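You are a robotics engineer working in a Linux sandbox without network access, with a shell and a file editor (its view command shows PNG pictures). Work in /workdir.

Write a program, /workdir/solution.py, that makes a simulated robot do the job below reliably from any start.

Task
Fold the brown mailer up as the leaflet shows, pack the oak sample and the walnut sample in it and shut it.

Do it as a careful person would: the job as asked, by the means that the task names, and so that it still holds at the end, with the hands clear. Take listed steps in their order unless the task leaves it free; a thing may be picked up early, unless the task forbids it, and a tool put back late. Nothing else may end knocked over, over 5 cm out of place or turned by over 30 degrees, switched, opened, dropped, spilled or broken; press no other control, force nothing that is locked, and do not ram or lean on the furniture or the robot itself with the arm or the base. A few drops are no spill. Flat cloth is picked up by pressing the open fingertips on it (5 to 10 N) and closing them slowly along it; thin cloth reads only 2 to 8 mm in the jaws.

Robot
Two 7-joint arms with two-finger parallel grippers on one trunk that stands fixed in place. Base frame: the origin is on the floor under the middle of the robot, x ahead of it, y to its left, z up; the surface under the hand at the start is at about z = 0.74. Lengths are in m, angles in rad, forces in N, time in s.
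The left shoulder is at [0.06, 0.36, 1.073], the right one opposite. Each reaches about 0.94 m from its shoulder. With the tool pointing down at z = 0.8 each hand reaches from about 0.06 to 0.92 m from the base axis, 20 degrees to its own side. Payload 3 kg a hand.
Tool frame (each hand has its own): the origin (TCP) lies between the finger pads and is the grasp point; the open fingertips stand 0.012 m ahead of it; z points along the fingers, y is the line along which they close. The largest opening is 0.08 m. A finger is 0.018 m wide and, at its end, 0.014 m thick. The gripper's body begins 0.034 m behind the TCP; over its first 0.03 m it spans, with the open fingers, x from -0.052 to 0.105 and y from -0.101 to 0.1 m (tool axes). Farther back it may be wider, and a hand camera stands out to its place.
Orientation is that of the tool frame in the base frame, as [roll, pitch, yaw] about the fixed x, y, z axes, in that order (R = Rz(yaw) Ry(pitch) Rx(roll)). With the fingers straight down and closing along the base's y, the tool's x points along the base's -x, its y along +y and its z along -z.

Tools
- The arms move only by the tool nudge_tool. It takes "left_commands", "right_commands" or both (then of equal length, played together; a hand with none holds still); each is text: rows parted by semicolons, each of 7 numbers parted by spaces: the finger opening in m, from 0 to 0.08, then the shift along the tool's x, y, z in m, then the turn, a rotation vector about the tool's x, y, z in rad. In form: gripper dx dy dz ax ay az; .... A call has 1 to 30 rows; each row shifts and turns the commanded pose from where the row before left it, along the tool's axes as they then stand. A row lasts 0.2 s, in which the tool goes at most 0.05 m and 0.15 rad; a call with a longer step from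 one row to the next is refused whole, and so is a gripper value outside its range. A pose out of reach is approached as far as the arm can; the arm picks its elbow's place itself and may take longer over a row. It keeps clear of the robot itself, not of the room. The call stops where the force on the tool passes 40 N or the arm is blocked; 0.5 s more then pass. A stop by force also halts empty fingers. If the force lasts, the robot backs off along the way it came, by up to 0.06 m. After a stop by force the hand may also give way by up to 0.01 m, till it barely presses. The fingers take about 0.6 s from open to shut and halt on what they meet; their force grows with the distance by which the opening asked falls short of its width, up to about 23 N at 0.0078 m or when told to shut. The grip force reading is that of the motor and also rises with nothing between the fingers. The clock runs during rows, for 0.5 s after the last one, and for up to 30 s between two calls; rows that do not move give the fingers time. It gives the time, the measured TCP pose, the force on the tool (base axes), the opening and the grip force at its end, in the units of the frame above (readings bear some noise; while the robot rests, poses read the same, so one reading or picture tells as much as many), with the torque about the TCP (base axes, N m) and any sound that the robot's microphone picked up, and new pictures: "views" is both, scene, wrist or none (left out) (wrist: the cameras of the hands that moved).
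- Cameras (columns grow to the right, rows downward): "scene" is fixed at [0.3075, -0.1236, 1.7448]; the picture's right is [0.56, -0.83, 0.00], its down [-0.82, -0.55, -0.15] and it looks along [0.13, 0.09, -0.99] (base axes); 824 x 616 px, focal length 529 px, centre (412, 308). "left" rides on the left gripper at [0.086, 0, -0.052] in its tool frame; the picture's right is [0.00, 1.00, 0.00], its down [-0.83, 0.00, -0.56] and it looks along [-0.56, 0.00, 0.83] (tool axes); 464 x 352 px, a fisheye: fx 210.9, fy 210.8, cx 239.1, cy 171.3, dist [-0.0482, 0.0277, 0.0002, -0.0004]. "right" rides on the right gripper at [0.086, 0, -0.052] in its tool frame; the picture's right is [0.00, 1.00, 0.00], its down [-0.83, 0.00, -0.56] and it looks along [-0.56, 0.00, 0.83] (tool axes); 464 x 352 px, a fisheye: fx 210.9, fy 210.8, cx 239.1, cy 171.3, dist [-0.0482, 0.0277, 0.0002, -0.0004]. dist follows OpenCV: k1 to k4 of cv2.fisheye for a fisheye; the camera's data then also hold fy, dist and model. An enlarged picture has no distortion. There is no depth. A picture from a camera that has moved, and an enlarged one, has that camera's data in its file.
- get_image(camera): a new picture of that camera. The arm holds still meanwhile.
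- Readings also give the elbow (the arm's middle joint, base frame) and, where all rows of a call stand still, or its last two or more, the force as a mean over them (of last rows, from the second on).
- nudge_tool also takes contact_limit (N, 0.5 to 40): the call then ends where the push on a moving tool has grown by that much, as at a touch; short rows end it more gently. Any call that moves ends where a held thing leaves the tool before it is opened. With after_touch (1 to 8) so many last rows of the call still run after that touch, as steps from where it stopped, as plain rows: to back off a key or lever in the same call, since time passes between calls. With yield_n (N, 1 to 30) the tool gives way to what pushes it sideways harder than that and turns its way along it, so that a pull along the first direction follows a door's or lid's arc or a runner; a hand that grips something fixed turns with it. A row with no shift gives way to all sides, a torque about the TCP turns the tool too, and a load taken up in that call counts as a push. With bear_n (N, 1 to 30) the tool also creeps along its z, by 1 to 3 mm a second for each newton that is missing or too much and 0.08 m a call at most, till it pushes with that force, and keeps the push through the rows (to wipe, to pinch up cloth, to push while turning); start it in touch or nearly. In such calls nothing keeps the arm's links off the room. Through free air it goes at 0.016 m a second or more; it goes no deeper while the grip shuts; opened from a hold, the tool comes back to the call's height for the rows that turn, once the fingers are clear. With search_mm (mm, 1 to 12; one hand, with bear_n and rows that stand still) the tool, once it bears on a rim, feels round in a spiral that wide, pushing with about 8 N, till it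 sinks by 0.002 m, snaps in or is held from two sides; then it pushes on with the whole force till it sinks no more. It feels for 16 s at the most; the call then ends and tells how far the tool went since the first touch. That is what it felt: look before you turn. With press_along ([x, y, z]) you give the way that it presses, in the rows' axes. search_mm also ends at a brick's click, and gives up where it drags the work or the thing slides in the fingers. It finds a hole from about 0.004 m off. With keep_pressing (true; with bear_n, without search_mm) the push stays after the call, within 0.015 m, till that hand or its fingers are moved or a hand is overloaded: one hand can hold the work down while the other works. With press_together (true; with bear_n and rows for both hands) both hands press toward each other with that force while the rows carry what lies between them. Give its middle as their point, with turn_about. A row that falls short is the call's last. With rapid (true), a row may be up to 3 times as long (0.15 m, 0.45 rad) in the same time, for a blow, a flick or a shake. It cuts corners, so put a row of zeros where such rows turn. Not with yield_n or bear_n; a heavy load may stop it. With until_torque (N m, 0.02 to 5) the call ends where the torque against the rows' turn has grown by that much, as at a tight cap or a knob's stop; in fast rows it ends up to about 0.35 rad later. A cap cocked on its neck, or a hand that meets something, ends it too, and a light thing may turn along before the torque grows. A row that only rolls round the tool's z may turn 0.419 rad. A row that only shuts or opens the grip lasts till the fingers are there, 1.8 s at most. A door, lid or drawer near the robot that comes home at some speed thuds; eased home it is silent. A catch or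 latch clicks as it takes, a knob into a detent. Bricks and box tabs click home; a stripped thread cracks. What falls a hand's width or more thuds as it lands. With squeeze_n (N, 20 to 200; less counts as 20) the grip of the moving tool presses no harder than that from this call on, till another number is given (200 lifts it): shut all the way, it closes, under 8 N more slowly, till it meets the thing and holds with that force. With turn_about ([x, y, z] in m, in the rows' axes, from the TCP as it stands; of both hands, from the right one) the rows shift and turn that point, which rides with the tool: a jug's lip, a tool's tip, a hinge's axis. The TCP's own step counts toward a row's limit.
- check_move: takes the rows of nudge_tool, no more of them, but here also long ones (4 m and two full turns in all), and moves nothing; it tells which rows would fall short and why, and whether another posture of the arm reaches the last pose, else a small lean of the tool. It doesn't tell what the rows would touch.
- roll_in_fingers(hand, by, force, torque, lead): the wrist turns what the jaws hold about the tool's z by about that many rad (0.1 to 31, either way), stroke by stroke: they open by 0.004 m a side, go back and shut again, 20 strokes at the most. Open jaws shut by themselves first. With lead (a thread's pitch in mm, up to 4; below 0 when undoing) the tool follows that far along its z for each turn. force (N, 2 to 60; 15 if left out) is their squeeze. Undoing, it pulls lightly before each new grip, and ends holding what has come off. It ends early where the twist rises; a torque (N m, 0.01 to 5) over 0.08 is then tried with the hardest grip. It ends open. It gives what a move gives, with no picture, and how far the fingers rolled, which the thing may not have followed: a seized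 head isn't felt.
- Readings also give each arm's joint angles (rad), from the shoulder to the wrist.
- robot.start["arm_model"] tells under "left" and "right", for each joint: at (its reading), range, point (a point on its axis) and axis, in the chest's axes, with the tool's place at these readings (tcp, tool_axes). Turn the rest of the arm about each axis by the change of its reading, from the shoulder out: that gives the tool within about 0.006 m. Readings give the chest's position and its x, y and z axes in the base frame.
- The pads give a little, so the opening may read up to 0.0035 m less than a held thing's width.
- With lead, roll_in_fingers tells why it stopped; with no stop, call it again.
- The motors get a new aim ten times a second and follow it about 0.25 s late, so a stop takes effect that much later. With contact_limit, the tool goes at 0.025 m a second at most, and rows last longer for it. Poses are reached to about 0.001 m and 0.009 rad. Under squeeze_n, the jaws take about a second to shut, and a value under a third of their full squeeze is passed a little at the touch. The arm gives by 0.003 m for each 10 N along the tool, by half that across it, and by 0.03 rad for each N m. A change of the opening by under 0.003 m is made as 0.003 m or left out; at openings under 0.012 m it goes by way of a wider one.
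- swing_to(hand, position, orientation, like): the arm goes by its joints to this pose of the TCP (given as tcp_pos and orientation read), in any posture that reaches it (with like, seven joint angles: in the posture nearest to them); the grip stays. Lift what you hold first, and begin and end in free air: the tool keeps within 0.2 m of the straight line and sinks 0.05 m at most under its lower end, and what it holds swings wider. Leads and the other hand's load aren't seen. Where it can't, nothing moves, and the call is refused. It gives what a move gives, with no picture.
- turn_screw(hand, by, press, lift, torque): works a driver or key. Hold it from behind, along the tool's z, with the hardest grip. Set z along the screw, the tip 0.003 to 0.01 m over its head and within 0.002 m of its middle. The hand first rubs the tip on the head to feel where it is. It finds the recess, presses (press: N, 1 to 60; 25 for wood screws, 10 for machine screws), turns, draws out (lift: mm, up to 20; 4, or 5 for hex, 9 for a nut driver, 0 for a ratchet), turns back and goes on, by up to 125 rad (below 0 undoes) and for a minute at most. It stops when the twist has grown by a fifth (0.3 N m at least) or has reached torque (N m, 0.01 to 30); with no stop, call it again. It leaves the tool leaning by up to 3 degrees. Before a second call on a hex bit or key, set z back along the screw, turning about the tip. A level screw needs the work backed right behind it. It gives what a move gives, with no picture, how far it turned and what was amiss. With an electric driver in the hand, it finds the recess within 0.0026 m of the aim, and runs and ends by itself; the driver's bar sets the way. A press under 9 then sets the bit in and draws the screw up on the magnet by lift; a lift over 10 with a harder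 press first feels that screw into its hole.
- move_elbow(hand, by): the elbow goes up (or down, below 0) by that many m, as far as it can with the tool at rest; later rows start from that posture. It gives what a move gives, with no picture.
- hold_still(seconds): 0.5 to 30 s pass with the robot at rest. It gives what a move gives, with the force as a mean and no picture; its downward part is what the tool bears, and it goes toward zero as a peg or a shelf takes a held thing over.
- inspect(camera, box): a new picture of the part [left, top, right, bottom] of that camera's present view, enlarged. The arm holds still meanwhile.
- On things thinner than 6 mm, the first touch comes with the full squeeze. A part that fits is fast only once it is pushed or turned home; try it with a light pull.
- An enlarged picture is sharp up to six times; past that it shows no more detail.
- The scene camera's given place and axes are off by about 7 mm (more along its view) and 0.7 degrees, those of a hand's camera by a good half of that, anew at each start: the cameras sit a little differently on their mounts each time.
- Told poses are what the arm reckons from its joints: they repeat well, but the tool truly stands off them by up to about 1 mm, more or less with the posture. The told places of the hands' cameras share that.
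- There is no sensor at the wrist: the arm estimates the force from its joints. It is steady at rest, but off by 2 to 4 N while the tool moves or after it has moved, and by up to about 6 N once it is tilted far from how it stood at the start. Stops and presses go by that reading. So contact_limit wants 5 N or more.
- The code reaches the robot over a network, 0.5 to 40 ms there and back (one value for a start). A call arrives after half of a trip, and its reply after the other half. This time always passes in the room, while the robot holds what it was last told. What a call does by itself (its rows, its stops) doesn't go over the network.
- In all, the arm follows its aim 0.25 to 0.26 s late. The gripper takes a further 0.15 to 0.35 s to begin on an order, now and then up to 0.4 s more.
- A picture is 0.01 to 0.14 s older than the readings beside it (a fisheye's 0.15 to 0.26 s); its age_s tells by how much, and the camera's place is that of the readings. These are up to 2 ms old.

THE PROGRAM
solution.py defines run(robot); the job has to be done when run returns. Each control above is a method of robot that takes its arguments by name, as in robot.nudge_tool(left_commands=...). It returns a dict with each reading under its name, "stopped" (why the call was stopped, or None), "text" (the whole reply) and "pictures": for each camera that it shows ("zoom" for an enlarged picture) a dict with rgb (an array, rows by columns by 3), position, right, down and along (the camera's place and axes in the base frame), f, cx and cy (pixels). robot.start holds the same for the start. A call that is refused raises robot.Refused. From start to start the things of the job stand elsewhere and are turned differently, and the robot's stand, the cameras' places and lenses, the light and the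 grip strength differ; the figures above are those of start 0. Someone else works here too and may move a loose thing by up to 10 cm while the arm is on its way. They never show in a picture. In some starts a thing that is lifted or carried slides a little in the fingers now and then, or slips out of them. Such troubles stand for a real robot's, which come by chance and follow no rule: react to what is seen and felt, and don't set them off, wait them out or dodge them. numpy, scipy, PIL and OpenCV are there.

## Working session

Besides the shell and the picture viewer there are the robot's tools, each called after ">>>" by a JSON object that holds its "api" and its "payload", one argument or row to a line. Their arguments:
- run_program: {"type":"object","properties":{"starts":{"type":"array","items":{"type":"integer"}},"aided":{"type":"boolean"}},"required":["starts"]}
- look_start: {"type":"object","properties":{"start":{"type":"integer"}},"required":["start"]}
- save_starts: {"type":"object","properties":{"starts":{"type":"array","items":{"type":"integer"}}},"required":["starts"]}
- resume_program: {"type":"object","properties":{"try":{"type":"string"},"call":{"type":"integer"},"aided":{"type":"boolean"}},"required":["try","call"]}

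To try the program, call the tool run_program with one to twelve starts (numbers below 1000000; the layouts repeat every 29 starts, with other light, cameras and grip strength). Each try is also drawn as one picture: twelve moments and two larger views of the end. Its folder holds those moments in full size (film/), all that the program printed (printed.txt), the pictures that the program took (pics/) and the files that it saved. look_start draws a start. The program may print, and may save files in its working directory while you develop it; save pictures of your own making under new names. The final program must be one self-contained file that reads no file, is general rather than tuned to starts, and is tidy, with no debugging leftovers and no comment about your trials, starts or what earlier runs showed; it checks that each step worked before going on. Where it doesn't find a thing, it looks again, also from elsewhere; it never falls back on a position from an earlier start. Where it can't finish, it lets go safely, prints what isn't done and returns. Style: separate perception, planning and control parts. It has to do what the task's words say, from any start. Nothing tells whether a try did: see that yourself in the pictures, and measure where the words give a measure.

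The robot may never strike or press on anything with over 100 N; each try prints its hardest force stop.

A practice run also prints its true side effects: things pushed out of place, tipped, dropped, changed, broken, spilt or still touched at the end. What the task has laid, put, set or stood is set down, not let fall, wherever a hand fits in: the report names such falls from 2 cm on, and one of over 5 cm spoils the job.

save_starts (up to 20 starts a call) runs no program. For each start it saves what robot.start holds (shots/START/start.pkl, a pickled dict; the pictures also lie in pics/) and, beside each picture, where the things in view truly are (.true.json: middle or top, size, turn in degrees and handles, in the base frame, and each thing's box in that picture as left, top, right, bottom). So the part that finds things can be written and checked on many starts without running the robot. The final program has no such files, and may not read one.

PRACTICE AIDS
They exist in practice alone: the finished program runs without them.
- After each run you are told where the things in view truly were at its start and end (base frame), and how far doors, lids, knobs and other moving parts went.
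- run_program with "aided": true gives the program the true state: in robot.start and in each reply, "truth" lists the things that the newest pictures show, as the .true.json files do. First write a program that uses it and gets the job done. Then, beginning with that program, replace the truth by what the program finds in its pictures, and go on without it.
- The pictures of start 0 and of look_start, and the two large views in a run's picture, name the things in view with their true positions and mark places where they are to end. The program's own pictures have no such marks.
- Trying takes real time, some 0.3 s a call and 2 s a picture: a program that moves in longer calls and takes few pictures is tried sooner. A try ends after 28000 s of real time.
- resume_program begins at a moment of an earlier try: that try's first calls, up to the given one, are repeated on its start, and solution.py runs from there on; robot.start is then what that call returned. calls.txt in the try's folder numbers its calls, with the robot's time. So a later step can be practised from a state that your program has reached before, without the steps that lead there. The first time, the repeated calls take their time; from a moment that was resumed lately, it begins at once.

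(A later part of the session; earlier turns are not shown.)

```bash
cd /workdir && wc -l src/*.py && cat src/p6*.py
```

```text
  267 src/p0_geometry.py
  260 src/p1_perception.py
   18 src/p2_hinges.py
   96 src/p2b_scene.py
  261 src/p3_paths.py
  296 src/p4_places.py
  242 src/p5_control.py
  584 src/p6_job.py
 2024 total


# ======================================================================================
# The job
# ======================================================================================

ATTEMPTS = 5
SIDE_HINGES = ("outer wall", "wall top", "inner wall", "front ear", "back ear")


def word(side):
    return "right" if side > 0 else "left"


def between(poses, parts):
    """The tuples of numbers from each of these to the next, in so many parts."""
    return [pose for a, b in zip(poses, poses[1:]) for pose in np.linspace(a, b, parts + 1)[1:]]


class Job:
    """The steps of the work. Each raises Trouble unless it sees or feels that it has worked."""

    def __init__(self, robot):
        self.scene = Scene(robot)
        self.hands = Hands(robot, self.scene)
        self.rig = self.hands.rig
        self.bench = self.flat_place = self.box_place = None
        self.loose = 2                      # samples that are not yet in the mailer
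        self.way_back = []                  # where the held sample can be carried to be put down again
        self.lost_at = None                 # where a sample has slipped out, in the mailer's frame
        self.slot = -30                     # the u at which the next sample is to lie
        self.clicks_due = {}                # the count of clicks at which each side wall is locked
        self.in_doubt = []                  # hinges that are being worked

    def steps(self):
        yield "find the blank", self.feel_blank
        yield "calibrate the cameras", self.calibrate
        yield "choose where to work", self.plan_places
        yield "make room on the bench", self.make_room
        yield "lay the blank in place", self.lay_blank
        yield "fold the front wall", partial(self.fold, self.fold_front_wall, {"front wall": (82, 72)})
        yield "raise the tuck flap's edge", partial(self.fold, self.raise_tuck, {"tuck flap": (17, 9)})
        yield "fold the back wall", partial(self.fold, self.fold_back_wall, {"back wall": (85, 70)})
        for side in (1, -1):
            ears = {f"{word(side)} {end} ear": (83, 70) for end in ("back", "front")}
            yield f"fold the {word(side)} ears", partial(self.fold, partial(self.fold_ears, side), ears)
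        for side in (1, -1):
            yield f"roll the {word(side)} wall in", partial(self.lock_side_wall, side)
        yield "pack the first sample", partial(self.pack_sample, 1)
        yield "pack the second sample", partial(self.pack_sample, 0)
        for side in (1, -1):
            wing = {f"{word(side)} wing": (88, 76)}
            yield f"fold the {word(side)} wing", partial(self.fold, partial(self.fold_wing, side), wing)
        yield "shut the lid", partial(self.fold, self.shut_lid, {"lid": (91, 85)})

    def run(self):
        steps = list(self.steps())
        for index, (title, step) in enumerate(steps):
            if not self.attempt(title, step):
                print("Not done:", "; ".join(title for title, _ in steps[index:]))
                return
        print("The samples are packed and the mailer is shut.")

    def attempt(self, title, step):
        for _ in range(ATTEMPTS):
            try:
                step()
                self.in_doubt = []
                return True
            except Trouble as trouble:
                print(f"Could not {title}: {trouble}")
                self.recover()
        return False

    def recover(self):
        """Let go, get clear and see how things stand."""
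        for _ in range(2):
            try:
                self.put_back()
                self.hands.back_off()
                self.survey(0)
                return
            except Trouble as trouble:
                print(f"While getting clear: {trouble}")

    # ---------------------------------------------------------------- looking and checking

    def look_from(self, ways):
        self.hands.go_to(ways)
        return self.scene.look()

    def survey(self, samples):
        """Find the mailer and so many samples, from as many lookouts as that takes."""
        views = []
        for ways in LOOKOUTS:
            views += self.look_from(ways)
            if self.scene.find_mailer(views, self.in_doubt) and self.scene.find_samples(views, samples):
                return views
        raise Trouble("the mailer or a sample is nowhere to be seen")

    def look_again(self, tolerance=8):
        """With the hands about to touch it, see just where the mailer is."""
        before = self.scene.mailer.frame
        if not self.scene.follow_mailer(self.scene.look()) or before.distance(self.scene.mailer.frame) > tolerance:
            raise Trouble("the mailer has moved")

    def confirm(self, folds):
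        """Stand clear, and see that each hinge has at least its angle: hinge -> (usual, least)."""
        self.hands.stand_clear()
        self.scene.expect({hinge: usual for hinge, (usual, _) in folds.items()})
        views = self.scene.look()
        self.scene.follow_mailer(views)
        self.scene.read(views, *folds)
        if not self.scene.follow_mailer(views):
            raise Trouble("the mailer does not look as it should")
        for hinge in self.scene.lacking(folds):
            raise Trouble(f"the {hinge} stands at {self.scene.mailer.angle(hinge):.0f} degrees")

    def fold(self, motion, folds):
        """Carry out the motion and check the folds, unless these are already made."""
        if self.scene.lacking(folds):
            motion()
            self.confirm(folds)

    def feel_blank(self):
        """Find the blank, and touch it to learn the bench's height."""
        self.survey(0)
        touch = Way(self.scene.mailer.frame.point(BLANK_MIDDLE + CARD * Z), leaning(0, 0, 180), 0)
        self.hands.go_to((touch.up(SAFE_HEIGHT), LOOKOUTS[1][1]))
        self.rig.move({"left": [touch.up(25)]})
        if not self.rig.feel("left", touch.up(-25), 2):
            raise Trouble("the fingertips did not meet the blank")
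        self.scene.set_height(self.rig.measured("left").tip[2] - CARD)
        self.rig.move({"left": [touch.up(250)]})
        self.look_again(25)

    def calibrate(self):
        """Look at the blank from all round, to learn how the cameras sit on their mounts."""
        middle = self.scene.mailer.frame.point(BLANK_MIDDLE)
        frame = Frame(vec(*middle[:2].clip((430, 20), (520, 150)), middle[2]), -90)
        poses = [[frame.out(way.on_side(side)) for side in (-1, 1)] for way in CALIBRATION_POSES]
        self.hands.go_to(poses[0])
        views = []
        for ways in poses:
            self.rig.move({hand: [way] * 4 for hand, way in zip(HANDS, ways)})
            views += self.scene.look()
        learn_shift(views[::2])
        learn_shift(views[1::2])
        if not self.scene.follow_mailer(views, calibrate=True):
            raise Trouble("the mailer has moved")

    # ---------------------------------------------------------------- placing the work

    def plan_places(self):
        views = [view for ways in LOOKOUTS[:0:-1] for view in self.look_from(ways)] + self.survey(self.loose)
        self.bench = Bench(views, [self.scene.mailer, *self.scene.samples])
        self.flat_place = choose_place(self.bench, self.scene.samples, FLAT_SITE)
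        self.box_place = choose_place(self.bench, self.scene.samples, BOX_SITE)

    def is_near(self, place, distance, angle):
        off = place_of(self.scene.mailer.frame) - place
        return np.linalg.norm(off[:2]) < distance and abs(wrap(off[2])) < angle

    def route(self):
        start = place_of(self.scene.mailer.frame)
        return choose_route(self.bench, self.scene.samples, start, self.flat_place)

    def make_room(self):
        """Set aside the samples that lie where the blank or the hands will go."""
        for _ in range(self.loose + 1):
            if len(self.scene.samples) < self.loose:
                self.survey(self.loose)
            work_area = (swept(BLANK, self.route()) | swept(FLAT_SITE.low, [self.flat_place])
                         | swept(BOX_SITE.low, np.linspace(self.flat_place, self.box_place, 8)))
            in_the_way = [sample for sample in self.scene.samples if room_round(sample)[work_area].min() < 12]
            if not in_the_way:
                return
            self.set_aside(min(in_the_way, key=lambda sample: sample.frame.origin[1]), work_area)
        raise Trouble("a sample is still in the way")

    def set_aside(self, sample, work_area):
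        if stretch(sample.frame.origin) > FAR_REACH:
            return self.drag(sample)
        spot = choose_parking(self.bench, sample, self.scene.besides(sample), work_area)
        offset = GRIP_OFFSET * (stretch(sample.frame.origin) > EASY_REACH)
        grip = self.pick_up(sample, offset)
        down = grip._replace(tip=spot + offset * unit(grip.axes[:, 0] * (1, 1, 0)) + GRIP_HEIGHT * Z)
        self.carry([grip.up(8), grip.up(24), down.up(24)], 20)
        self.set_down(down)

    def drag_poses(self, sample):
        touch = sample_touch(sample.frame)
        shift = choose_drag(self.bench, sample, [self.scene.mailer, *self.scene.besides(sample)])
        return [touch, touch.shifted(*shift)]

    def drag(self, sample):
        """Draw a sample that lies too far out for the jaws toward the robot, with the fingertips on its top."""
        start, end = self.drag_poses(sample)
        self.hands.assign(1)
        self.hands.give_way(sample.frame.origin[1])
        self.hands.swing("right", start.back(130).up(SAFE_HEIGHT - 130), [start], .3)
        self.scene.samples = []
        for distance, tolerance in ((130, 25), (50, 12)):
            self.rig.move({"right": [start.back(distance)]}, step=30)
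            sample = self.look_at(sample, tolerance)
            start = sample_touch(sample.frame)
        self.rig.move({"right": [start.up(8)]}, step=15)
        self.rig.press("right", start, 9)
        self.rig.move({"right": [end.up(self.rig.aim["right"].tip[2] - end.tip[2])]}, step=10)
        self.rig.move({"right": [end.up(10), end.up(50)]}, step=15)

    def lay_blank(self):
        """Slide and turn the flat blank to its place, stroke by stroke."""
        for _ in range(8):
            if self.is_near(self.flat_place, 15, 4):
                return
            self.shove()
            self.survey(0)
        raise Trouble("the blank does not follow the fingers")

    def shove(self):
        corners, cameras, route = choose_stroke(self.bench, self.route())

        def paths(places, clearance, z=0):
            return {hand: [frame_at(place, self.scene.height).out(nook_pose(corner, camera, clearance).up(z))
                           for place in places] for hand, corner, camera in zip(HANDS, corners, cameras)}

        for hand, path in paths(route[::10], 15).items():
            self.hands.swing(hand, path[0].up(250), path)
        self.rig.move(paths(route[:1], 15, 14))
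        self.look_again()
        self.rig.move(paths(route[:1], 15), step=2.5)
        self.rig.move(paths(route, 3), step=9)
        self.scene.mailer = self.scene.mailer.at(frame_at(route[-1], self.scene.height))
        self.rig.move(paths(route[-1:], 8), step=5)
        self.rig.move(paths(route[-1:], 8, 30), step=15)

    def keep_at(self, place, tolerance=22):
        """Carry the mailer to this place by its front wall, unless it is about there."""
        if self.is_near(place, tolerance, 6):
            return
        if not self.is_near(place, np.inf, 70):
            raise Trouble("the mailer is turned so far that the arms would cross")
        grip = wall_grip(45, 37, 85, 10, 36)
        self.hands.give_way(max(place[1], self.scene.mailer.frame.origin[1]))
        self.hands.enter(1, [grip.shifted(0, -45, 76), grip.shifted(0, -45, 46)], later=[grip])
        self.look_again()
        self.hands.move([grip.shifted(0, -4, 38), grip], step=15)
        self.hands.pinch_wall("right")
        start = place_of(self.scene.mailer.frame)
        way = vec(*(place - start)[:2], wrap(place[2] - start[2]))
        frames = [frame_at(start + share * way, self.scene.height) for share in (1 - cos(span(0, 180, 15))) / 2]
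        self.rig.move({"right": [frame.out(grip.grip(0)) for frame in frames]}, step=15, carrying=True)
        self.scene.mailer = self.scene.mailer.at(frames[-1])
        self.rig.release("right", grip.gap)
        self.hands.move([grip.shifted(0, -5, 38), grip.shifted(0, -50, 66)])
        self.hands.stand_clear()
        if not self.scene.follow_mailer(self.scene.look()):
            raise Trouble("the mailer did not come along")

    # ---------------------------------------------------------------- folding

    def fold_front_wall(self):
        if self.scene.mailer.angle("front wall") < 30:
            self.lay_blank()
        hands, start = self.hands, front_lip(0, -7)
        hands.enter(1, [start.up(40), start.up(9)], [BASE_HOLD.up(40), BASE_HOLD.up(9)],
                    [front_push(angle) for angle in (50, 100, 148)], elbow=.5)
        self.look_again()
        self.in_doubt = ["front wall"]
        hands.press(BASE_HOLD, 24)
        hands.move([start.up(2), start.up(-.8)], [None, hands.here(hands.holder).shifted(v=-2)], step=2)
        hands.move([front_lip(0, 4).up(-.8)], step=3)
        hands.move([front_lip(a, ramp(a, (0, 15), (4, 5.5))) for a in span(0, 33, 3)], step=3)
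        hands.move([*(front_lip(a, 3 + a / 15) for a in span(29, 13, 4)), front_lip(10, -7), front_push(0, -7).up(2)],
                   step=4)
        hands.move([front_push(a, 5, ramp(a, (10, 50), (8, 6))) for a in span(10, 130, 5)], step=5)
        hands.move([front_push(a) for a in span(133, 148, 2)], step=3)
        self.rig.wait(7)
        hands.move([*(front_push(a, 3, 7) for a in span(130, 72, 15)), front_push(68, -8, 7)], step=12)
        hands.move(hold=[BASE_HOLD.up(20)])

    def raise_tuck(self):
        """Bend the tuck flap up a little, so that a finger can get under it."""
        self.keep_at(self.flat_place)
        hands, start, hold = self.hands, tuck_lip(0, -7), side_hold(60, 170, 60)
        hands.enter(-1, [start.shifted(0, -40, 100), start.shifted(0, -15, 40), start.up(9)], [hold.up(40), hold.up(9)],
                    elbow=.3)
        self.look_again()
        self.in_doubt = ["tuck flap"]
        hands.press(hold, 24)
        hands.move([start.up(2), start.up(-.8)], [None, hands.here(hands.holder).shifted(v=2)], step=2)
        hands.move([tuck_lip(0, 4).up(-.8)], step=3)
        hands.move([tuck_lip(a, ramp(a, (0, 15), (4, 5.5))) for a in span(0, 45, 3)], step=3)
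        end = tuck_lip(14, -7)
        hands.move([*(tuck_lip(a, 3 + a / 20) for a in span(41, 17, 4)), end], step=4)
        hands.move([end.up(20), end.shifted(0, -20, 80)], [hold.up(10), hold.up(90)])

    def fold_back_wall(self):
        self.keep_at(self.flat_place)
< truncated lines 310-312 >
...4), back_pinch(108), back_pinch(58), *map(back_push, (36, 100, 148))], elbow=.5)
        self.look_again()
        self.in_doubt = ["back wall", "lid", "tuck flap"]
        hands.press(hold, 27)
        hands.move([start], step=2)
        hands.move([back_hook(a, 2) for a in (0, 1, 2, 3, 5)], step=4)
        hands.move([back_hook(a, ramp(a, (5, 12), (2, 0)), ramp(a, (5, 20), (11, 15)), ramp(a, (7, 20), (36, 14)))
                    for a in (7, 9, 11, 13, 15, 18, 21, 24)], step=10)
        hands.move([back_pinch(24, 14)] + [back_pinch(24)] * 3)
        if self.rig.width(hands.worker) < 1:
            raise Trouble("the tuck flap is not between the jaws")
        hands.move([back_pinch(a) for a in span(27, 108, 4)], step=18)
        hands.move([back_pinch(a) for a in span(100, 58, 7)], step=30)
        hands.move([back_pinch(58, 30)] * 3 + [back_pinch(58, 30).up(45)])
        hands.move([back_push(36, -20).up(80), back_push(36, -20)])
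        hands.move([back_push(a) for a in span(40, 100, 5)], step=15)
        hands.move([back_push(a) for a in span(104, 132, 4)], step=12)
        hands.move([back_push(a) for a in span(134, 148, 2)], step=4)
        self.rig.wait(8)
        hands.move([*(back_push(a) for a in span(143, 84, 8)), back_push(84).shifted(0, 10, 50)], step=25)
        hands.move(hold=[hold.up(25)])
        self.scene.expect({"lid": 13, "tuck flap": 2})

    def fold_ears(self, side):
        self.keep_at(self.box_place)
        hands, start, hold = self.hands, back_ear(0).shifted(v=11), side_hold(172)
        hands.enter(side, [start.shifted(60, 0, 40), start.shifted(60, 0, 10)], [hold.up(40), hold.up(9)],
                    [*map(back_ear, (0, 45, 90, 146)), front_ear(0), front_ear(148)])
        self.look_again()
        self.in_doubt = [f"{word(side)} back ear", f"{word(side)} front ear"]
        hands.press(hold, 27)
        hands.move([start.shifted(25), start, *(back_ear(a) for a in span(0, 90, 7.5))], step=15)
        hands.move([back_ear(a) for a in span(100, 146, 8)], step=10)
        self.rig.wait(6)
        start, turned = front_ear(0).shifted(v=-14), back_ear(90)
        hands.move([back_ear(130), back_ear(110), turned, turned.shifted(18), turned.shifted(18, -15, 50),
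                    start.up(55), start, front_ear(0)], step=25)
        hands.move([front_ear(a) for a in span(7.5, 148, 7.5)], step=10)
        self.rig.wait(6)
        hands.move([*(front_ear(a) for a in span(135, 75, 15)),
                    front_ear(75).shifted(15), front_ear(70).shifted(20, 0, 50)], step=20)
        hands.move([front_ear(70).shifted(100, 0, 100)], [hold.up(20)])

    def enter_at_wall(self, side, u, lean, work, later):
        """Bring the worker to the start of its path, and hold the front wall with the other hand."""
        grip = wall_grip(u, 37, 89, lean, 30).on_side(-1)
        near = grip.back(50).shifted(v=-45)
        self.hands.enter(side, work, [near.up(30), near], later)
        self.look_again()
        self.hands.take_wall(grip)

    def lock_side_wall(self, side):
        if self.rig.clicks < self.clicks_due.setdefault(side, self.rig.clicks + 2):
            self.roll_side_wall(side)
        self.in_doubt = []
        self.scene.expect({f"{word(side)} {name}": 90 for name in SIDE_HINGES})
        self.scene.expect({"front wall": 89, "back wall": 88 if side > 0 else 90, "lid": 9})
        self.confirm({})

    def roll_side_wall(self, side):
        self.keep_at(self.box_place)
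        hands, start = self.hands, side_lip(0, -8)
        outer, top, inner = self.in_doubt = [f"{word(side)} {name}" for name in SIDE_HINGES[:3]]
        later = [start, *map(side_lift, (15, 50, 90)), straddle(90, 23, 0)]
        if side > 0:
            self.enter_at_wall(side, 45, 22, [lid_nudge(115).up(45)], later)
            self.straighten_back_wall()
            hands.move([start.up(150), start.up(30), start.up(9)])
        else:
            self.enter_at_wall(side, 45, 22, [start.up(40), start.up(9)], later)
        hands.move([start.up(2), start.up(-.8)], step=2)
        hands.move([side_lip(0, 6).up(-.8)], step=3)
        hands.move([side_lip(a, ramp(a, (15, 50), (6, 2))) for a in span(0, 56, 3)], step=4)
        hands.move([*(side_lip(a, 1) for a in span(50, 26, 6)), side_lip(22, -10), side_lift(0).shifted(14)], step=6)
        hands.move([side_lift(a) for a in span(0, 40, 3)], step=7)
        hands.move([side_lift(a) for a in span(44, 90, 4)], step=12)
        self.scene.expect({outer: 72, top: 55, inner: 12})
        self.scene.read(self.scene.look([hands.worker]), outer)
        if self.scene.mailer.angle(outer) < 50:
            raise Trouble("the side wall did not come up")
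        hands.move([side_roll(a) for a in span(50, 90, 10)], step=10)
        hands.move([straddle(78, 58, 60), straddle(78, 50, 60)], step=6)
        hands.move([straddle(96 - gap / 2, z, gap)
                    for z, gap in ((46, 50), (40, 50), (35, 44), (30, 44), (26, 38), (22, 38))], step=6)
        hands.move([straddle(95 - gap / 2, 22, gap) for gap in (30, 30, 22, 22, 14, 14)])
        self.scene.expect({outer: 90, top: 78, inner: 100, "back wall": 87, "front wall": 89})
        self.seat_side_wall(side)
        hands.leave_wall()

    def straighten_back_wall(self):
        """Push the upright lid forward, so that the back ears lie level under the side walls."""
        self.hands.move([lid_nudge(115), lid_nudge(80)], step=20)
        self.hands.move([lid_nudge(42)], step=8)
        self.hands.move([lid_nudge(60), lid_nudge(70).up(45), lid_nudge(70).shifted(170, 0, 45)])

    def seat_side_wall(self, side):
        """Squeeze the double wall to bring its tabs into their slots; then ease the grip and push them home."""
        goal = self.clicks_due[side]
        for force, dwell in ((23, 2), (26, 4), (29, 8), (31, 8), (31, 8)):
            self.bear_on_side_wall(0, force, dwell, goal)
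            self.bear_on_side_wall(12, force, 2)
            if self.rig.clicks >= goal:
                break
        self.hands.move([straddle(90, 23, 30)] * 3 + [straddle(90, 120, 30)])
        if self.rig.clicks < goal:
            raise Trouble("the tabs did not click")

    def bear_on_side_wall(self, gap, force, dwell, clicks=np.inf):
        """Push down astride the double wall with at least this force, or only till so many clicks are heard."""
        hands, rig, z = self.hands, self.rig, 23
        hands.move([straddle(90, z, gap)] * 5)
        idle = rig.lift_force(hands.worker)
        while z > 4 and rig.clicks < clicks and rig.lift_force(hands.worker) - idle < force:
            z -= min(4, (force + 4 + idle - rig.lift_force(hands.worker)) / STIFFNESS)
            hands.move([straddle(90, z, gap)], step=2)
        rig.wait(dwell)
        hands.move([straddle(90, 21, gap)], step=4)
        rig.release(hands.worker, 12)

    def fold_wing(self, side):
        self.keep_at(self.box_place)
        hands, start = self.hands, wing_push(0, 22)
        self.enter_at_wall(side, 5, 10, [start.back(50).up(30), start.back(50)], [*map(wing_push, (0, 90, 153))])
        self.in_doubt = [f"{word(side)} wing"]
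        hands.move([start.back(40), start, wing_push(0)], step=20)
        hands.move([wing_push(a) for a in span(4, 153, 5)], step=6)
        self.rig.wait(7)
        hands.move([*(wing_push(a) for a in span(147, 76, 8)), wing_push(76).back(45)], step=12)
        hands.leave_wall()

    def shut_lid(self):
        self.keep_at(self.box_place)
        hands, start = self.hands, tuck_press(9, 0)
        hands.enter(1, [start.up(50), start.up(30), start.up(8)],
                    [BACK_STOP.shifted(*shift) for shift in ((-70, 30, 80), (-15, 20, 15), (0, 8, 0))],
                    [tuck_fork(35, 115, 0, 35), lid_press(69), lid_press(93)], elbow=.6)
        self.look_again()
        self.in_doubt = ["lid", "tuck flap"]
        hands.move(hold=[BACK_STOP], step=4)

        def crease(angle):
            return tuck_press(ramp(angle, (0, 8, 20, 70), (9, 12, 14, 16)), angle)

        hands.move([start.up(5), start.up(-1.5)], step=2)
        hands.move([crease(a).up(-1.5) for a in span(4, 118, 4)], step=6)
        self.rig.wait(5)
        hands.move([*(crease(a) for a in span(112, 58, 8)), crease(58).up(15)], step=12)
        forks = [(13, 68, 0, 50), (16, 76, 0, 48), (20, 88, 0, 46), (27, 100, 0, 42), (35, 115, 0, 35),
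                 (45, 115, 11, 35), (55, 115, 21, 35), (61, 115, 27, 35), (68, 115, 32, 35)]
        hands.move([tuck_fork(*forks[0]).up(25), tuck_fork(*forks[0]).up(8)])
        hands.move([tuck_fork(*fork) for fork in between(forks, 3)], step=6)
        hands.move([lid_press(69, gap) for gap in (42, 48, 54, 60, 66, 66)])
        hands.move([lid_press(a) for a in span(71, 93, 2)], step=4)
        self.rig.wait(5)
        hands.move([lid_press(90).up(10), lid_press(90).up(150)],
                   [BACK_STOP.shifted(v=10), BACK_STOP.shifted(-100, 40, 100)], step=20)
        self.scene.expect({"tuck flap": 89})

    # ---------------------------------------------------------------- the samples

    def look_at(self, sample, tolerance):
        """With the right hand over it, see just where the sample is."""
        found = follow(sample, self.scene.look(["right"]))
        if not found or found.frame.distance(sample.frame) > tolerance:
            raise Trouble("the sample has moved")
        return found

    def pick_up(self, sample, offset):
        """Shut the right hand's jaws on a sample, and give that pose."""
        grip = sample_grip(sample.frame, None, offset)
        self.hands.assign(1)
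        self.hands.swing("right", grip.up(SAFE_HEIGHT - 40), [grip], .5)
        self.scene.samples = []
        for z, tolerance in ((130, 25), (45, 12), (16, 12)):
            self.rig.move({"right": [grip.up(z)]}, step=30)
            sample = self.look_at(sample, tolerance)
            grip = sample_grip(sample.frame, grip, offset)
        self.rig.move({"right": [grip.up(16)]})
        if self.rig.feel("right", grip, 5):
            raise Trouble("a finger came down on something")
        self.rig.set_gap("right", 0)
        if not self.holds_sample():
            raise Trouble("the sample is not between the jaws")
        self.way_back = [grip.grip(0)]
        return grip.grip(0)

    def holds_sample(self):
        return 46 < self.rig.width("right") < 52 and self.rig.aim["right"].gap == 0

    def carry(self, ways, step=25):
        """Carry the held sample through poses in the base frame."""
        self.way_back += self.rig.rows({"right": ways}, step)["right"]
        self.rig.move({"right": ways}, step, carrying=True)
        if not self.holds_sample():
            raise Trouble("the sample has slipped out")

    def set_down(self, way):
        self.rig.feel("right", way, 5, carrying=True)
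        self.way_back = []
        self.rig.release("right", 64)
        self.rig.move({"right": [self.rig.aim["right"].up(30)]}, step=15)

    def put_back(self):
        """Carry a sample that is still held back to where it lay, by the way that it came."""
        ways, self.way_back, tip = self.way_back, [], self.rig.measured("right").tip
        if ways and self.holds_sample():
            reached = np.argmin([np.linalg.norm(way.tip - tip) for way in ways])
            self.rig.move({"right": [*ways[reached:0:-1], ways[0].up(10)]}, carrying=True)
            self.set_down(ways[0])
        elif ways:
            self.lost_at = self.scene.mailer.frame.local(tip)

    def choose_sample(self):
        """The sample nearest to the box, within easy reach and with the box out of the hand's way."""
        for _ in range(5):
            self.survey(self.loose)
            frame = self.scene.mailer.frame
            sample = min(self.scene.samples, key=lambda found: found.frame.distance(frame))
            reach = stretch(sample.frame.origin)
            ways = self.drag_poses(sample) if reach > FAR_REACH else [sample_grip(sample.frame)]
            outline = np.vstack([self.hands.arms["right"].outline(way, .5) for way in ways])
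            place = choose_packing_place(self.bench, self.scene.samples, outline, frame)
            if not self.is_near(place, 12, 6):
                self.keep_at(place, 0)
            elif not NEAR_REACH < reach <= FAR_REACH:
                self.set_aside(sample, swept(BOX_SITE.low, [place]))
            else:
                return sample
        raise Trouble("the jaws cannot get at the sample")

    def measure_grip(self, views):
        """How far the held sample's middle is from where it should be, in the mailer's frame."""
        hand = self.rig.measured("right")
        middle = hand.tip - GRIP_OFFSET * hand.axes[:, 0] * (1, 1, 0) - GRIP_HEIGHT * Z
        usual = Frame(middle, self.scene.mailer.frame.yaw + 90)
        seen = follow(Thing(SAMPLE, usual), views)
        if not seen or seen.frame.distance(usual) > 12:
            raise Trouble("the sample has slid in the jaws")
        return (seen.frame.origin - usual.origin) @ self.scene.mailer.frame.axes

    def pack_sample(self, remaining):
        if self.lost_at is not None and abs(self.lost_at[:2]).max() < 140:
            self.trace_sample()
        self.lost_at = None
        if self.loose > remaining:
            self.insert(self.choose_sample())
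        self.confirm({})

    def trace_sample(self):
        """A sample that slipped out over the mailer is inside, unless it shows when the mailer is drawn aside."""
        self.keep_at(place_of(self.scene.mailer.frame) + (0, 60, 0), 0)
        views = [view for ways in LOOKOUTS[::-1] for view in self.look_from(ways)]
        if not self.scene.find_samples(views, self.loose):
            self.loose, self.slot = self.loose - 1, -30 * np.sign(self.lost_at[0])

    def insert(self, sample):
        hands, u = self.hands, self.slot

        def spots(*places):
            return [hands.placed(sample_carry(*place)) for place in places]

        hands.give_way(self.scene.mailer.frame.origin[1])
        grip = self.pick_up(sample, GRIP_OFFSET)
        self.carry([grip.up(8), grip.up(CARRY_HEIGHT - GRIP_HEIGHT)], 15)
        out = hands.here("right").shifted(max(255 - hands.here("right").tip[0], 0))
        self.carry([hands.placed(out), *spots((255, -50, CARRY_HEIGHT), (215, -50, CARRY_HEIGHT))])
        self.look_again(25)
        v = -25 - self.measure_grip(self.scene.look(["right"]))[1]
        self.carry(spots((190, v - 12, 84), (160, v - 10, 84), (100, v - 1, 84), (u, v, 84)), 30)
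        self.rig.feel("right", *spots((u, v, 24)), 6, carrying=True)
        z = hands.here("right").tip[2]
        if z > 42:
            self.slot = -u
            raise Trouble("the sample came down on something")
        self.carry(spots((u, v + 8, z - 1.5)), 8)
        self.way_back, self.loose, self.slot = [], self.loose - 1, -u
        self.rig.release("right", 56)
        hands.move([sample_carry(u, -22, 70, 56), sample_carry(u, -70, 130, 56)], step=25)


def run(robot):
    Job(robot).run()
```

View /workdir/dev/proof.png

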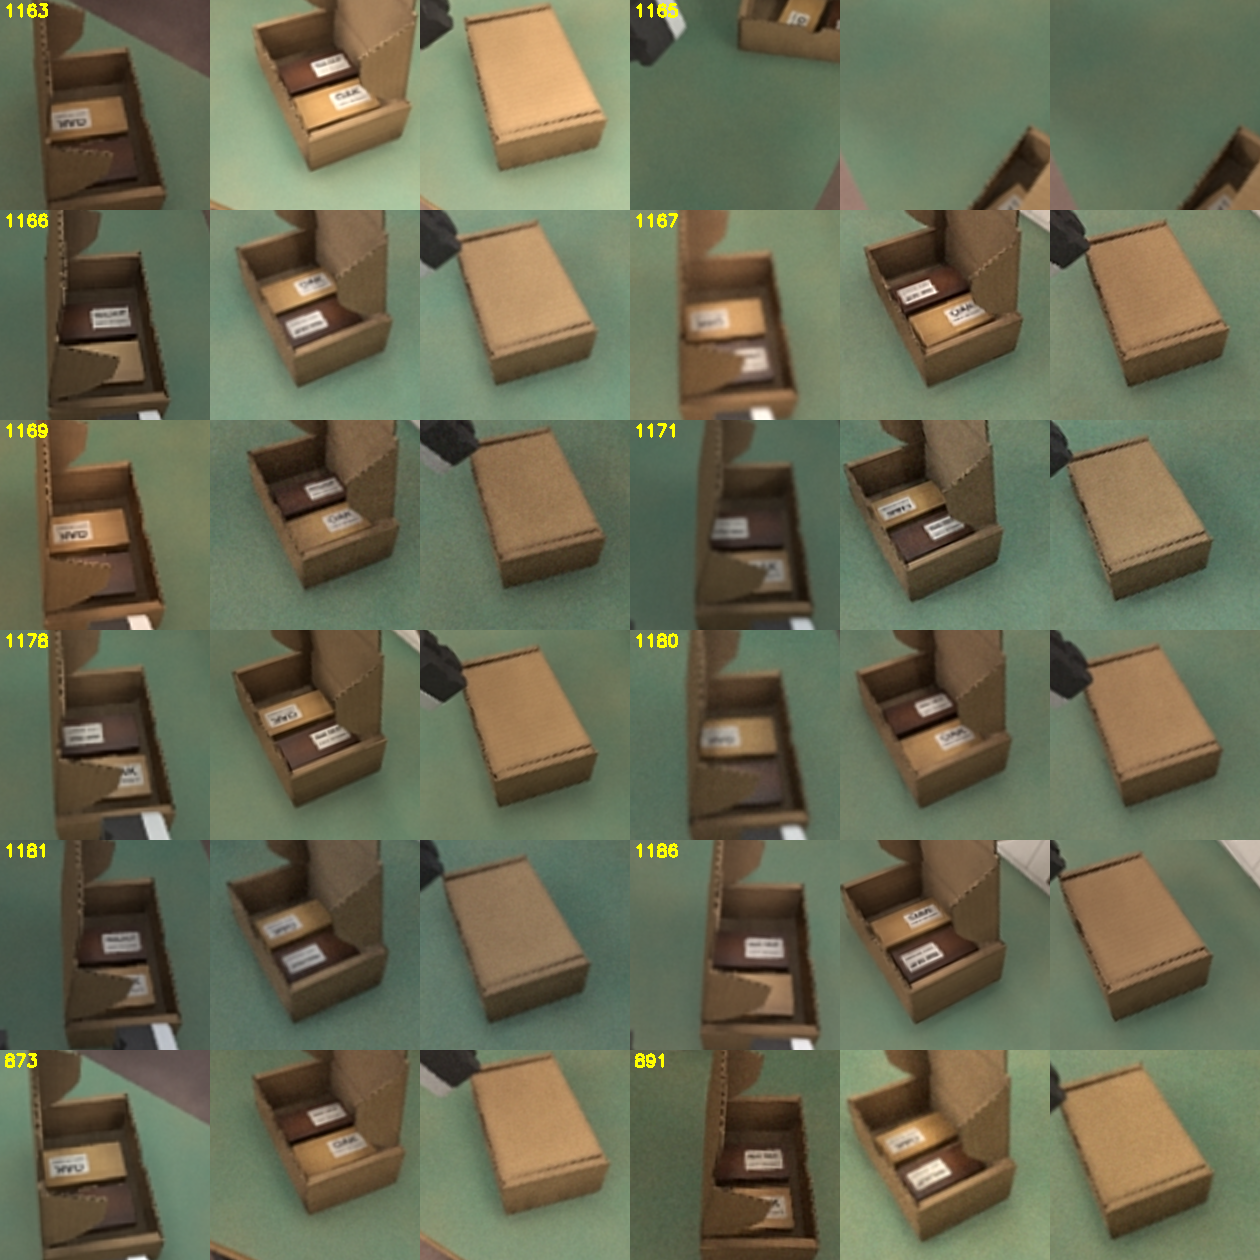

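```bash
cd /workdir && cat src/p2b_scene.py src/p2_hinges.py src/p5_control.py
```

```text
def follow(thing, views, calibrate=False):
    """The thing as it is seen near its known place and shape; None if it is not there."""
    walls = () if thing.angle("right inner wall") > 60 else ("front wall", "back wall")
    loose = [hinge for hinge in (*walls, "lid", "tuck flap") if thing.angle(hinge)]
    guesses = [thing]
    if thing.angle("back wall") > 30:
        hinge = "back wall" if walls else "lid"
        guesses.append(read_hinge(thing, views, hinge, thing.angle(hinge) + span(-12, 12, 2)))
    found = max((fit(guess, views, loose, calibrate) for guess in guesses), key=lambda fitted: support(fitted, views))
    return found if support(found, views) > .58 else None


def in_plain_view(thing, view, others):
    """Whether the thing is near enough to the camera, and not much of it is hidden."""
    rim = thing.rim()
    hidden = np.any([view.behind_gripper(rim), *(other.first_hit(view.eye, rim) < 1 for other in others)], 0)
    return hidden.mean() < .4 and np.linalg.norm(thing.frame.origin - view.eye) < 620


def find(thing, views, others=(), **options):
    """The thing as it is seen anywhere but on the others; None if it is nowhere."""
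    taken = list(others)
    for _ in range(4):
        guess, score = search(thing, views, taken, **options)
        if score < .35:
            break
        plain = [view for view in views if in_plain_view(guess, view, others)]
        half_turned = guess.at(Frame(guess.frame.origin, guess.frame.yaw + 180))
        found = plain and (follow(guess, plain) or follow(half_turned, plain))
        if found:
            return found
        taken.append(guess)
    return None


class Scene:
    """What is known of the mailer and of the samples that still lie on the bench."""

    def __init__(self, robot):
        self.robot = robot
        self.cameras = {hand: Camera() for hand in HANDS}
        self.mailer = Thing(MAILER, Frame(BENCH_HEIGHT * Z, 0))
        self.samples = []

    @property
    def height(self):
        return self.mailer.frame.origin[2]

    def set_height(self, z):
        frame = self.mailer.frame
        self.mailer = self.mailer.at(Frame(vec(*frame.origin[:2], z), frame.yaw))

    def look(self, hands=HANDS):
        reading = self.robot.hold_still(seconds=.5)
        return [View(self.robot.get_image(camera=hand)["pictures"][hand], self.cameras[hand], hand_pose(reading, hand))
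                for hand in hands]

    def follow_mailer(self, views, calibrate=False):
        found = follow(self.mailer, views, calibrate)
        self.mailer = found or self.mailer
        return bool(found)

    def find_mailer(self, views, doubtful):
        """Find the mailer near its known place or anywhere else, and read the doubtful hinges."""
        known = self.mailer
        self.read(views, *doubtful)
        found = follow(self.mailer, views) or find(self.mailer, views) or (doubtful and find(known, views))
        self.mailer = found or known
        if found:
            self.read(views, *doubtful)
        return bool(found)

    def find_samples(self, views, count):
        self.samples, model = [], Thing(SAMPLE, Frame(self.height * Z, 0))
        for _ in range(count):
            found = find(model, views, [self.mailer, *self.samples], yaws=range(0, 180, 10))
            if not found:
                return False
            self.samples.append(found)
        return True

    def besides(self, sample):
        return [other for other in self.samples if other is not sample]

    def expect(self, angles):
        self.mailer = self.mailer.folded(angles)

    def read(self, views, *hinges):
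        for hinge in hinges:
            self.mailer = read_hinge(self.mailer, views, hinge, np.arange(0, 110, 2))

    def lacking(self, folds):
        """The hinges that stand under their least angles."""
        return [hinge for hinge, (_, least) in folds.items() if self.mailer.angle(hinge) < least]


def evidence(thing, view, panels):
    """How well these panels agree with the view: their rims should show as edges, their faces not as bench."""
    shape = thing.shape
    _, points, step = contour(thing, view, panels[shape.rim_panel])
    seen = (thing.first_hit(view.eye, points + step) > .97) & ~view.behind_gripper(points)
    warm, _, light = view.colours(points[seen, None] + np.arange(-3, 2.1)[:, None] * step[seen, None])
    contrast = np.hypot(2 * (warm[:, 2:] - warm[:, :-2]), light[:, 2:] - light[:, :-2]) @ np.array([.1, .3, .4, .2])
    on_bench = view.classes(thing.face()[panels[shape.face_panel]])[0]
    return np.nansum(np.minimum(contrast / .2, 1) - .45) - 1.5 * on_bench.sum()


def read_hinge(thing, views, hinge, angles):
    """The thing with this hinge at the one of the angles that agrees best with the views."""
    panels = thing.shape.carried_by(hinge)
    return max((thing.folded({hinge: angle}) for angle in angles),
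               key=lambda guess: sum(evidence(guess, view, panels) for view in views))


# ======================================================================================
# Control
# ======================================================================================

STIFFNESS = 3.3                             # N for each mm by which a hand is held off its aim
SAFE_HEIGHT = 320                           # over the bench, and clear of the upright lid


class Rig:
    """Moves the hands through poses in the base frame."""

    def __init__(self, robot):
        self.robot, self.reading, self.clicks = robot, robot.start, 0
        self.aim = {hand: self.measured(hand) for hand in HANDS}

    def measured(self, hand):
        return hand_pose(self.reading, hand)

    def width(self, hand):
        return self.measured(hand).gap

    def lift_force(self, hand):
        return self.reading[hand + "_force"][2]

    def settle(self, hand):
        """After a stop, a swing or a release, the robot goes on from where the hand stands."""
        self.aim[hand] = self.measured(hand).grip(self.aim[hand].gap)

    def call(self, control, **arguments):
        try:
            self.reading = control(**arguments)
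        except self.robot.Refused as refusal:
            raise Trouble(f"the robot refused: {refusal}")
        sounds = [line for line in self.reading["text"].splitlines() if line.startswith("heard")]
        self.clicks += sum(line.count("click") for line in sounds)
        return self.reading["stopped"]

    def rows(self, paths, step):
        """The paths cut into rows of equal count; None in a path, or its end, holds that hand still."""
        rows = {hand: [self.aim[hand]] for hand in paths}
        for index in range(max(map(len, paths.values()))):
            legs = {}
            for hand, path in paths.items():
                a = rows[hand][-1]
                b = path[index] if index < len(path) and path[index] is not None else a
                legs[hand] = a, b, turn_between(a.axes, b.axes)
            count = max(max(np.linalg.norm(b.back(TIP).tip - a.back(TIP).tip) / step, np.linalg.norm(turn) / .135)
                        for a, b, turn in legs.values())
            for hand, (a, b, turn) in legs.items():
                for share in np.linspace(0, 1, max(int(np.ceil(count - 1e-6)), 1) + 1)[1:]:
                    axes = a.axes @ Rotation.from_rotvec(turn * share).as_matrix()
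                    rows[hand].append(Way(a.tip + share * (b.tip - a.tip), axes, b.gap))
        return {hand: ways[1:] for hand, ways in rows.items()}

    def commands(self, hand, ways):
        lines = []
        for a, b in zip([self.aim[hand], *ways], ways):
            shift = (b.back(TIP).tip - a.back(TIP).tip) @ a.axes
            lines.append(" ".join(f"{x:.6f}" for x in (b.gap / 1000, *shift / 1000, *turn_between(a.axes, b.axes))))
        return ";".join(lines)

    def move(self, paths, step=40, carrying=False, roughly=False, **options):
        """Follow the paths, by at most step a row; roughly, they may fall short.

        Slow work goes on after a single jolt, and, unless carrying, after a card has slipped out of the jaws.
        """
        rows, jolted = self.rows(paths, step), False
        while any(rows.values()):
            stop = self.call(self.robot.nudge_tool, **options,
                             **{hand + "_commands": self.commands(hand, ways[:30]) for hand, ways in rows.items()})
            if stop:
                rest = self.take_up(rows, stop)
                close = all(np.linalg.norm(ways[0].tip - self.aim[hand].tip) < 20 for hand, ways in rest.items())
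                if "passed its limit" in stop and close and not jolted:
                    jolted = True
                elif carrying or "left the tool" not in stop:
                    raise Trouble(stop)
                rows = self.rows(rest, 40)
                continue
            for hand, ways in rows.items():
                self.aim[hand], rows[hand] = ways[:30][-1], ways[30:]
            if "out of reach" in self.reading["text"]:
                for hand in rows:
                    self.settle(hand)
                if roughly:
                    return
                raise Trouble("a pose was out of reach")

    def take_up(self, rows, stop):
        """Aim at where a stop has left the hands, and give what remains of their paths."""
        done = int(stop.split("row")[1].split()[0].strip(":,")) - 1 if "row" in stop else 0
        rest = {hand: rows[hand][done:] if hand in rows else [self.aim[hand]] for hand in HANDS}
        self.aim = {hand: self.measured(hand).grip(ways[0].gap) for hand, ways in rest.items()}
        return rest

    def set_gap(self, hand, gap):
        self.move({hand: [self.aim[hand].grip(gap)] * 4})

    def release(self, hand, gap):
        self.set_gap(hand, gap)
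        self.settle(hand)

    def swing(self, hand, way, joints):
        stop = self.call(self.robot.swing_to, hand=hand, position=(way.back(TIP).tip / 1000).tolist(),
                         orientation=Rotation.from_matrix(way.axes).as_euler("xyz").tolist(), like=joints.tolist())
        self.settle(hand)
        if stop:
            raise Trouble(stop)

    def press(self, hand, way, force):
        """Come down slowly from just above the pose till the fingertips push with this force."""
        idle, depth = self.lift_force(hand), force / STIFFNESS
        self.move({hand: [way.up(-depth)]}, step=2)
        felt = self.lift_force(hand) - idle
        if felt < 1:
            raise Trouble("the fingers met nothing")
        if felt < force - 4:
            self.move({hand: [way.up(-depth - (force - felt) / STIFFNESS)]}, step=2)

    def feel(self, hand, way, step, **options):
        """Go toward the pose, but no farther than to a touch. Tells whether there was one."""
        try:
            self.move({hand: [way]}, step, contact_limit=8, **options)
        except Trouble as stop:
            if "as much as was asked" not in str(stop):
                raise
            return True
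        return False

    def wait(self, seconds):
        self.call(self.robot.hold_still, seconds=seconds)


class Hands:
    """Moves a working hand and a holding one in the mailer's frame.

    All poses are written for a worker on the right, and mirrored when the left hand works.
    """

    def __init__(self, robot, scene):
        self.rig, self.scene = Rig(robot), scene
        self.arms = {hand: Arm(robot.start, hand) for hand in HANDS}
        self.on_wall = False
        self.assign(1)

    def assign(self, side):
        self.side = side
        self.holder, self.worker = HANDS[::side]

    def placed(self, way):
        return self.scene.mailer.frame.out(way.on_side(self.side))

    def here(self, hand):
        return self.scene.mailer.frame.into(self.rig.aim[hand]).on_side(self.side)

    def move(self, work=(), hold=(), step=40, **options):
        paths = {self.worker: work, self.holder: hold}
        self.rig.move({hand: [way and self.placed(way) for way in path] for hand, path in paths.items() if path},
                      step, **options)

    def swing(self, hand, way, later=(), elbow=.3):
        """Swing to a pose in the base frame, in a posture that suits the later ones."""
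        self.rig.swing(hand, way, self.arms[hand].prepare(way, later or [way], elbow))

    def lift(self, z):
        """Both hands go straight up to this height over the bench."""
        paths = {hand: [aim.up(self.scene.height + z - aim.tip[2])] for hand, aim in self.rig.aim.items()
                 if aim.tip[2] < self.scene.height + z - 20}
        if paths:
            self.rig.move(paths, roughly=True)

    def go_to(self, ways):
        """Both hands swing to poses in the base frame, first the one that makes room for the other."""
        self.lift(SAFE_HEIGHT)
        left_first = ways[0].tip[1] - self.rig.aim["right"].tip[1] > self.rig.aim["left"].tip[1] - ways[1].tip[1]
        for hand, way in list(zip(HANDS, ways))[::1 if left_first else -1]:
            if np.linalg.norm(way.tip - self.rig.aim[hand].tip) > 10:
                self.swing(hand, way)

    def give_way(self, y):
        """The left hand looks on from well to the left of this y, so that the right one can work alone."""
        self.lift(SAFE_HEIGHT)
        self.go_to((lookout(430, y + 300), self.rig.aim["right"]))

    def aside(self, hand, way):
        """The pose high over this one, and out at the hand's own side of the mailer."""
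        side, (u, v, z) = 1 if hand == self.worker else -1, way.tip
        return way._replace(tip=vec(side * max(side * u, 190), v, max(z, SAFE_HEIGHT)))

    def stand_clear(self):
        paths = {}
        for hand in HANDS:
            way = self.here(hand)
            aside = self.aside(hand, way)
            if np.linalg.norm(aside.tip - way.tip) > 20:
                paths[hand] = [way.up(aside.tip[2] - way.tip[2]), aside]
        if paths:
            self.move(paths.get(self.worker), paths.get(self.holder), roughly=True)

    def enter(self, side, work=(), hold=(), later=(), elbow=.8):
        """Swing the hands into their postures out at the sides, and follow the paths in from there."""
        self.assign(side)
        self.stand_clear()
        for hand, path, ahead in ((self.worker, work, later), (self.holder, hold, ())):
            if path:
                ways = [self.placed(way) for way in (path[-1], *ahead)]
                self.swing(hand, self.placed(self.aside(hand, path[0])), ways, elbow)
        self.move(work, hold)

    def press(self, way, force):
        self.rig.press(self.holder, self.placed(way), force)

    def pinch_wall(self, hand):
        self.rig.set_gap(hand, 0)
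        if not 1 < self.rig.width(hand) < 8:
            raise Trouble("the front wall is not between the jaws")

    def take_wall(self, grip):
        """The holder shuts its jaws on the front wall and pushes the mailer down on the bench."""
        self.move(hold=[grip.back(38).shifted(v=-6), grip], step=15)
        self.on_wall, grip = True, grip.grip(0)
        self.pinch_wall(self.holder)
        self.move(hold=[grip.up(-2), grip.up(-5)], step=2)

    def leave_wall(self):
        self.rig.settle(self.holder)
        self.rig.release(self.holder, 70)
        self.on_wall, way = False, self.here(self.holder).shifted(v=-26)
        self.move(hold=[way, way.back(36), way.back(45).shifted(v=-44)], step=20)

    def back_off(self):
        """Let go of whatever is held, and draw both hands back along their fingers."""
        for hand in (self.worker, self.holder):
            self.rig.settle(hand)
            if hand == self.holder and self.on_wall:
                self.leave_wall()
            elif self.here(hand).tip[2] < SAFE_HEIGHT - 60:
                if self.rig.width(hand) > self.rig.aim[hand].gap + 1:
                    self.rig.release(hand, min(self.rig.width(hand) + 12, 80))
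                self.rig.move({hand: [self.rig.aim[hand].back(55)]}, step=15, roughly=True)
```

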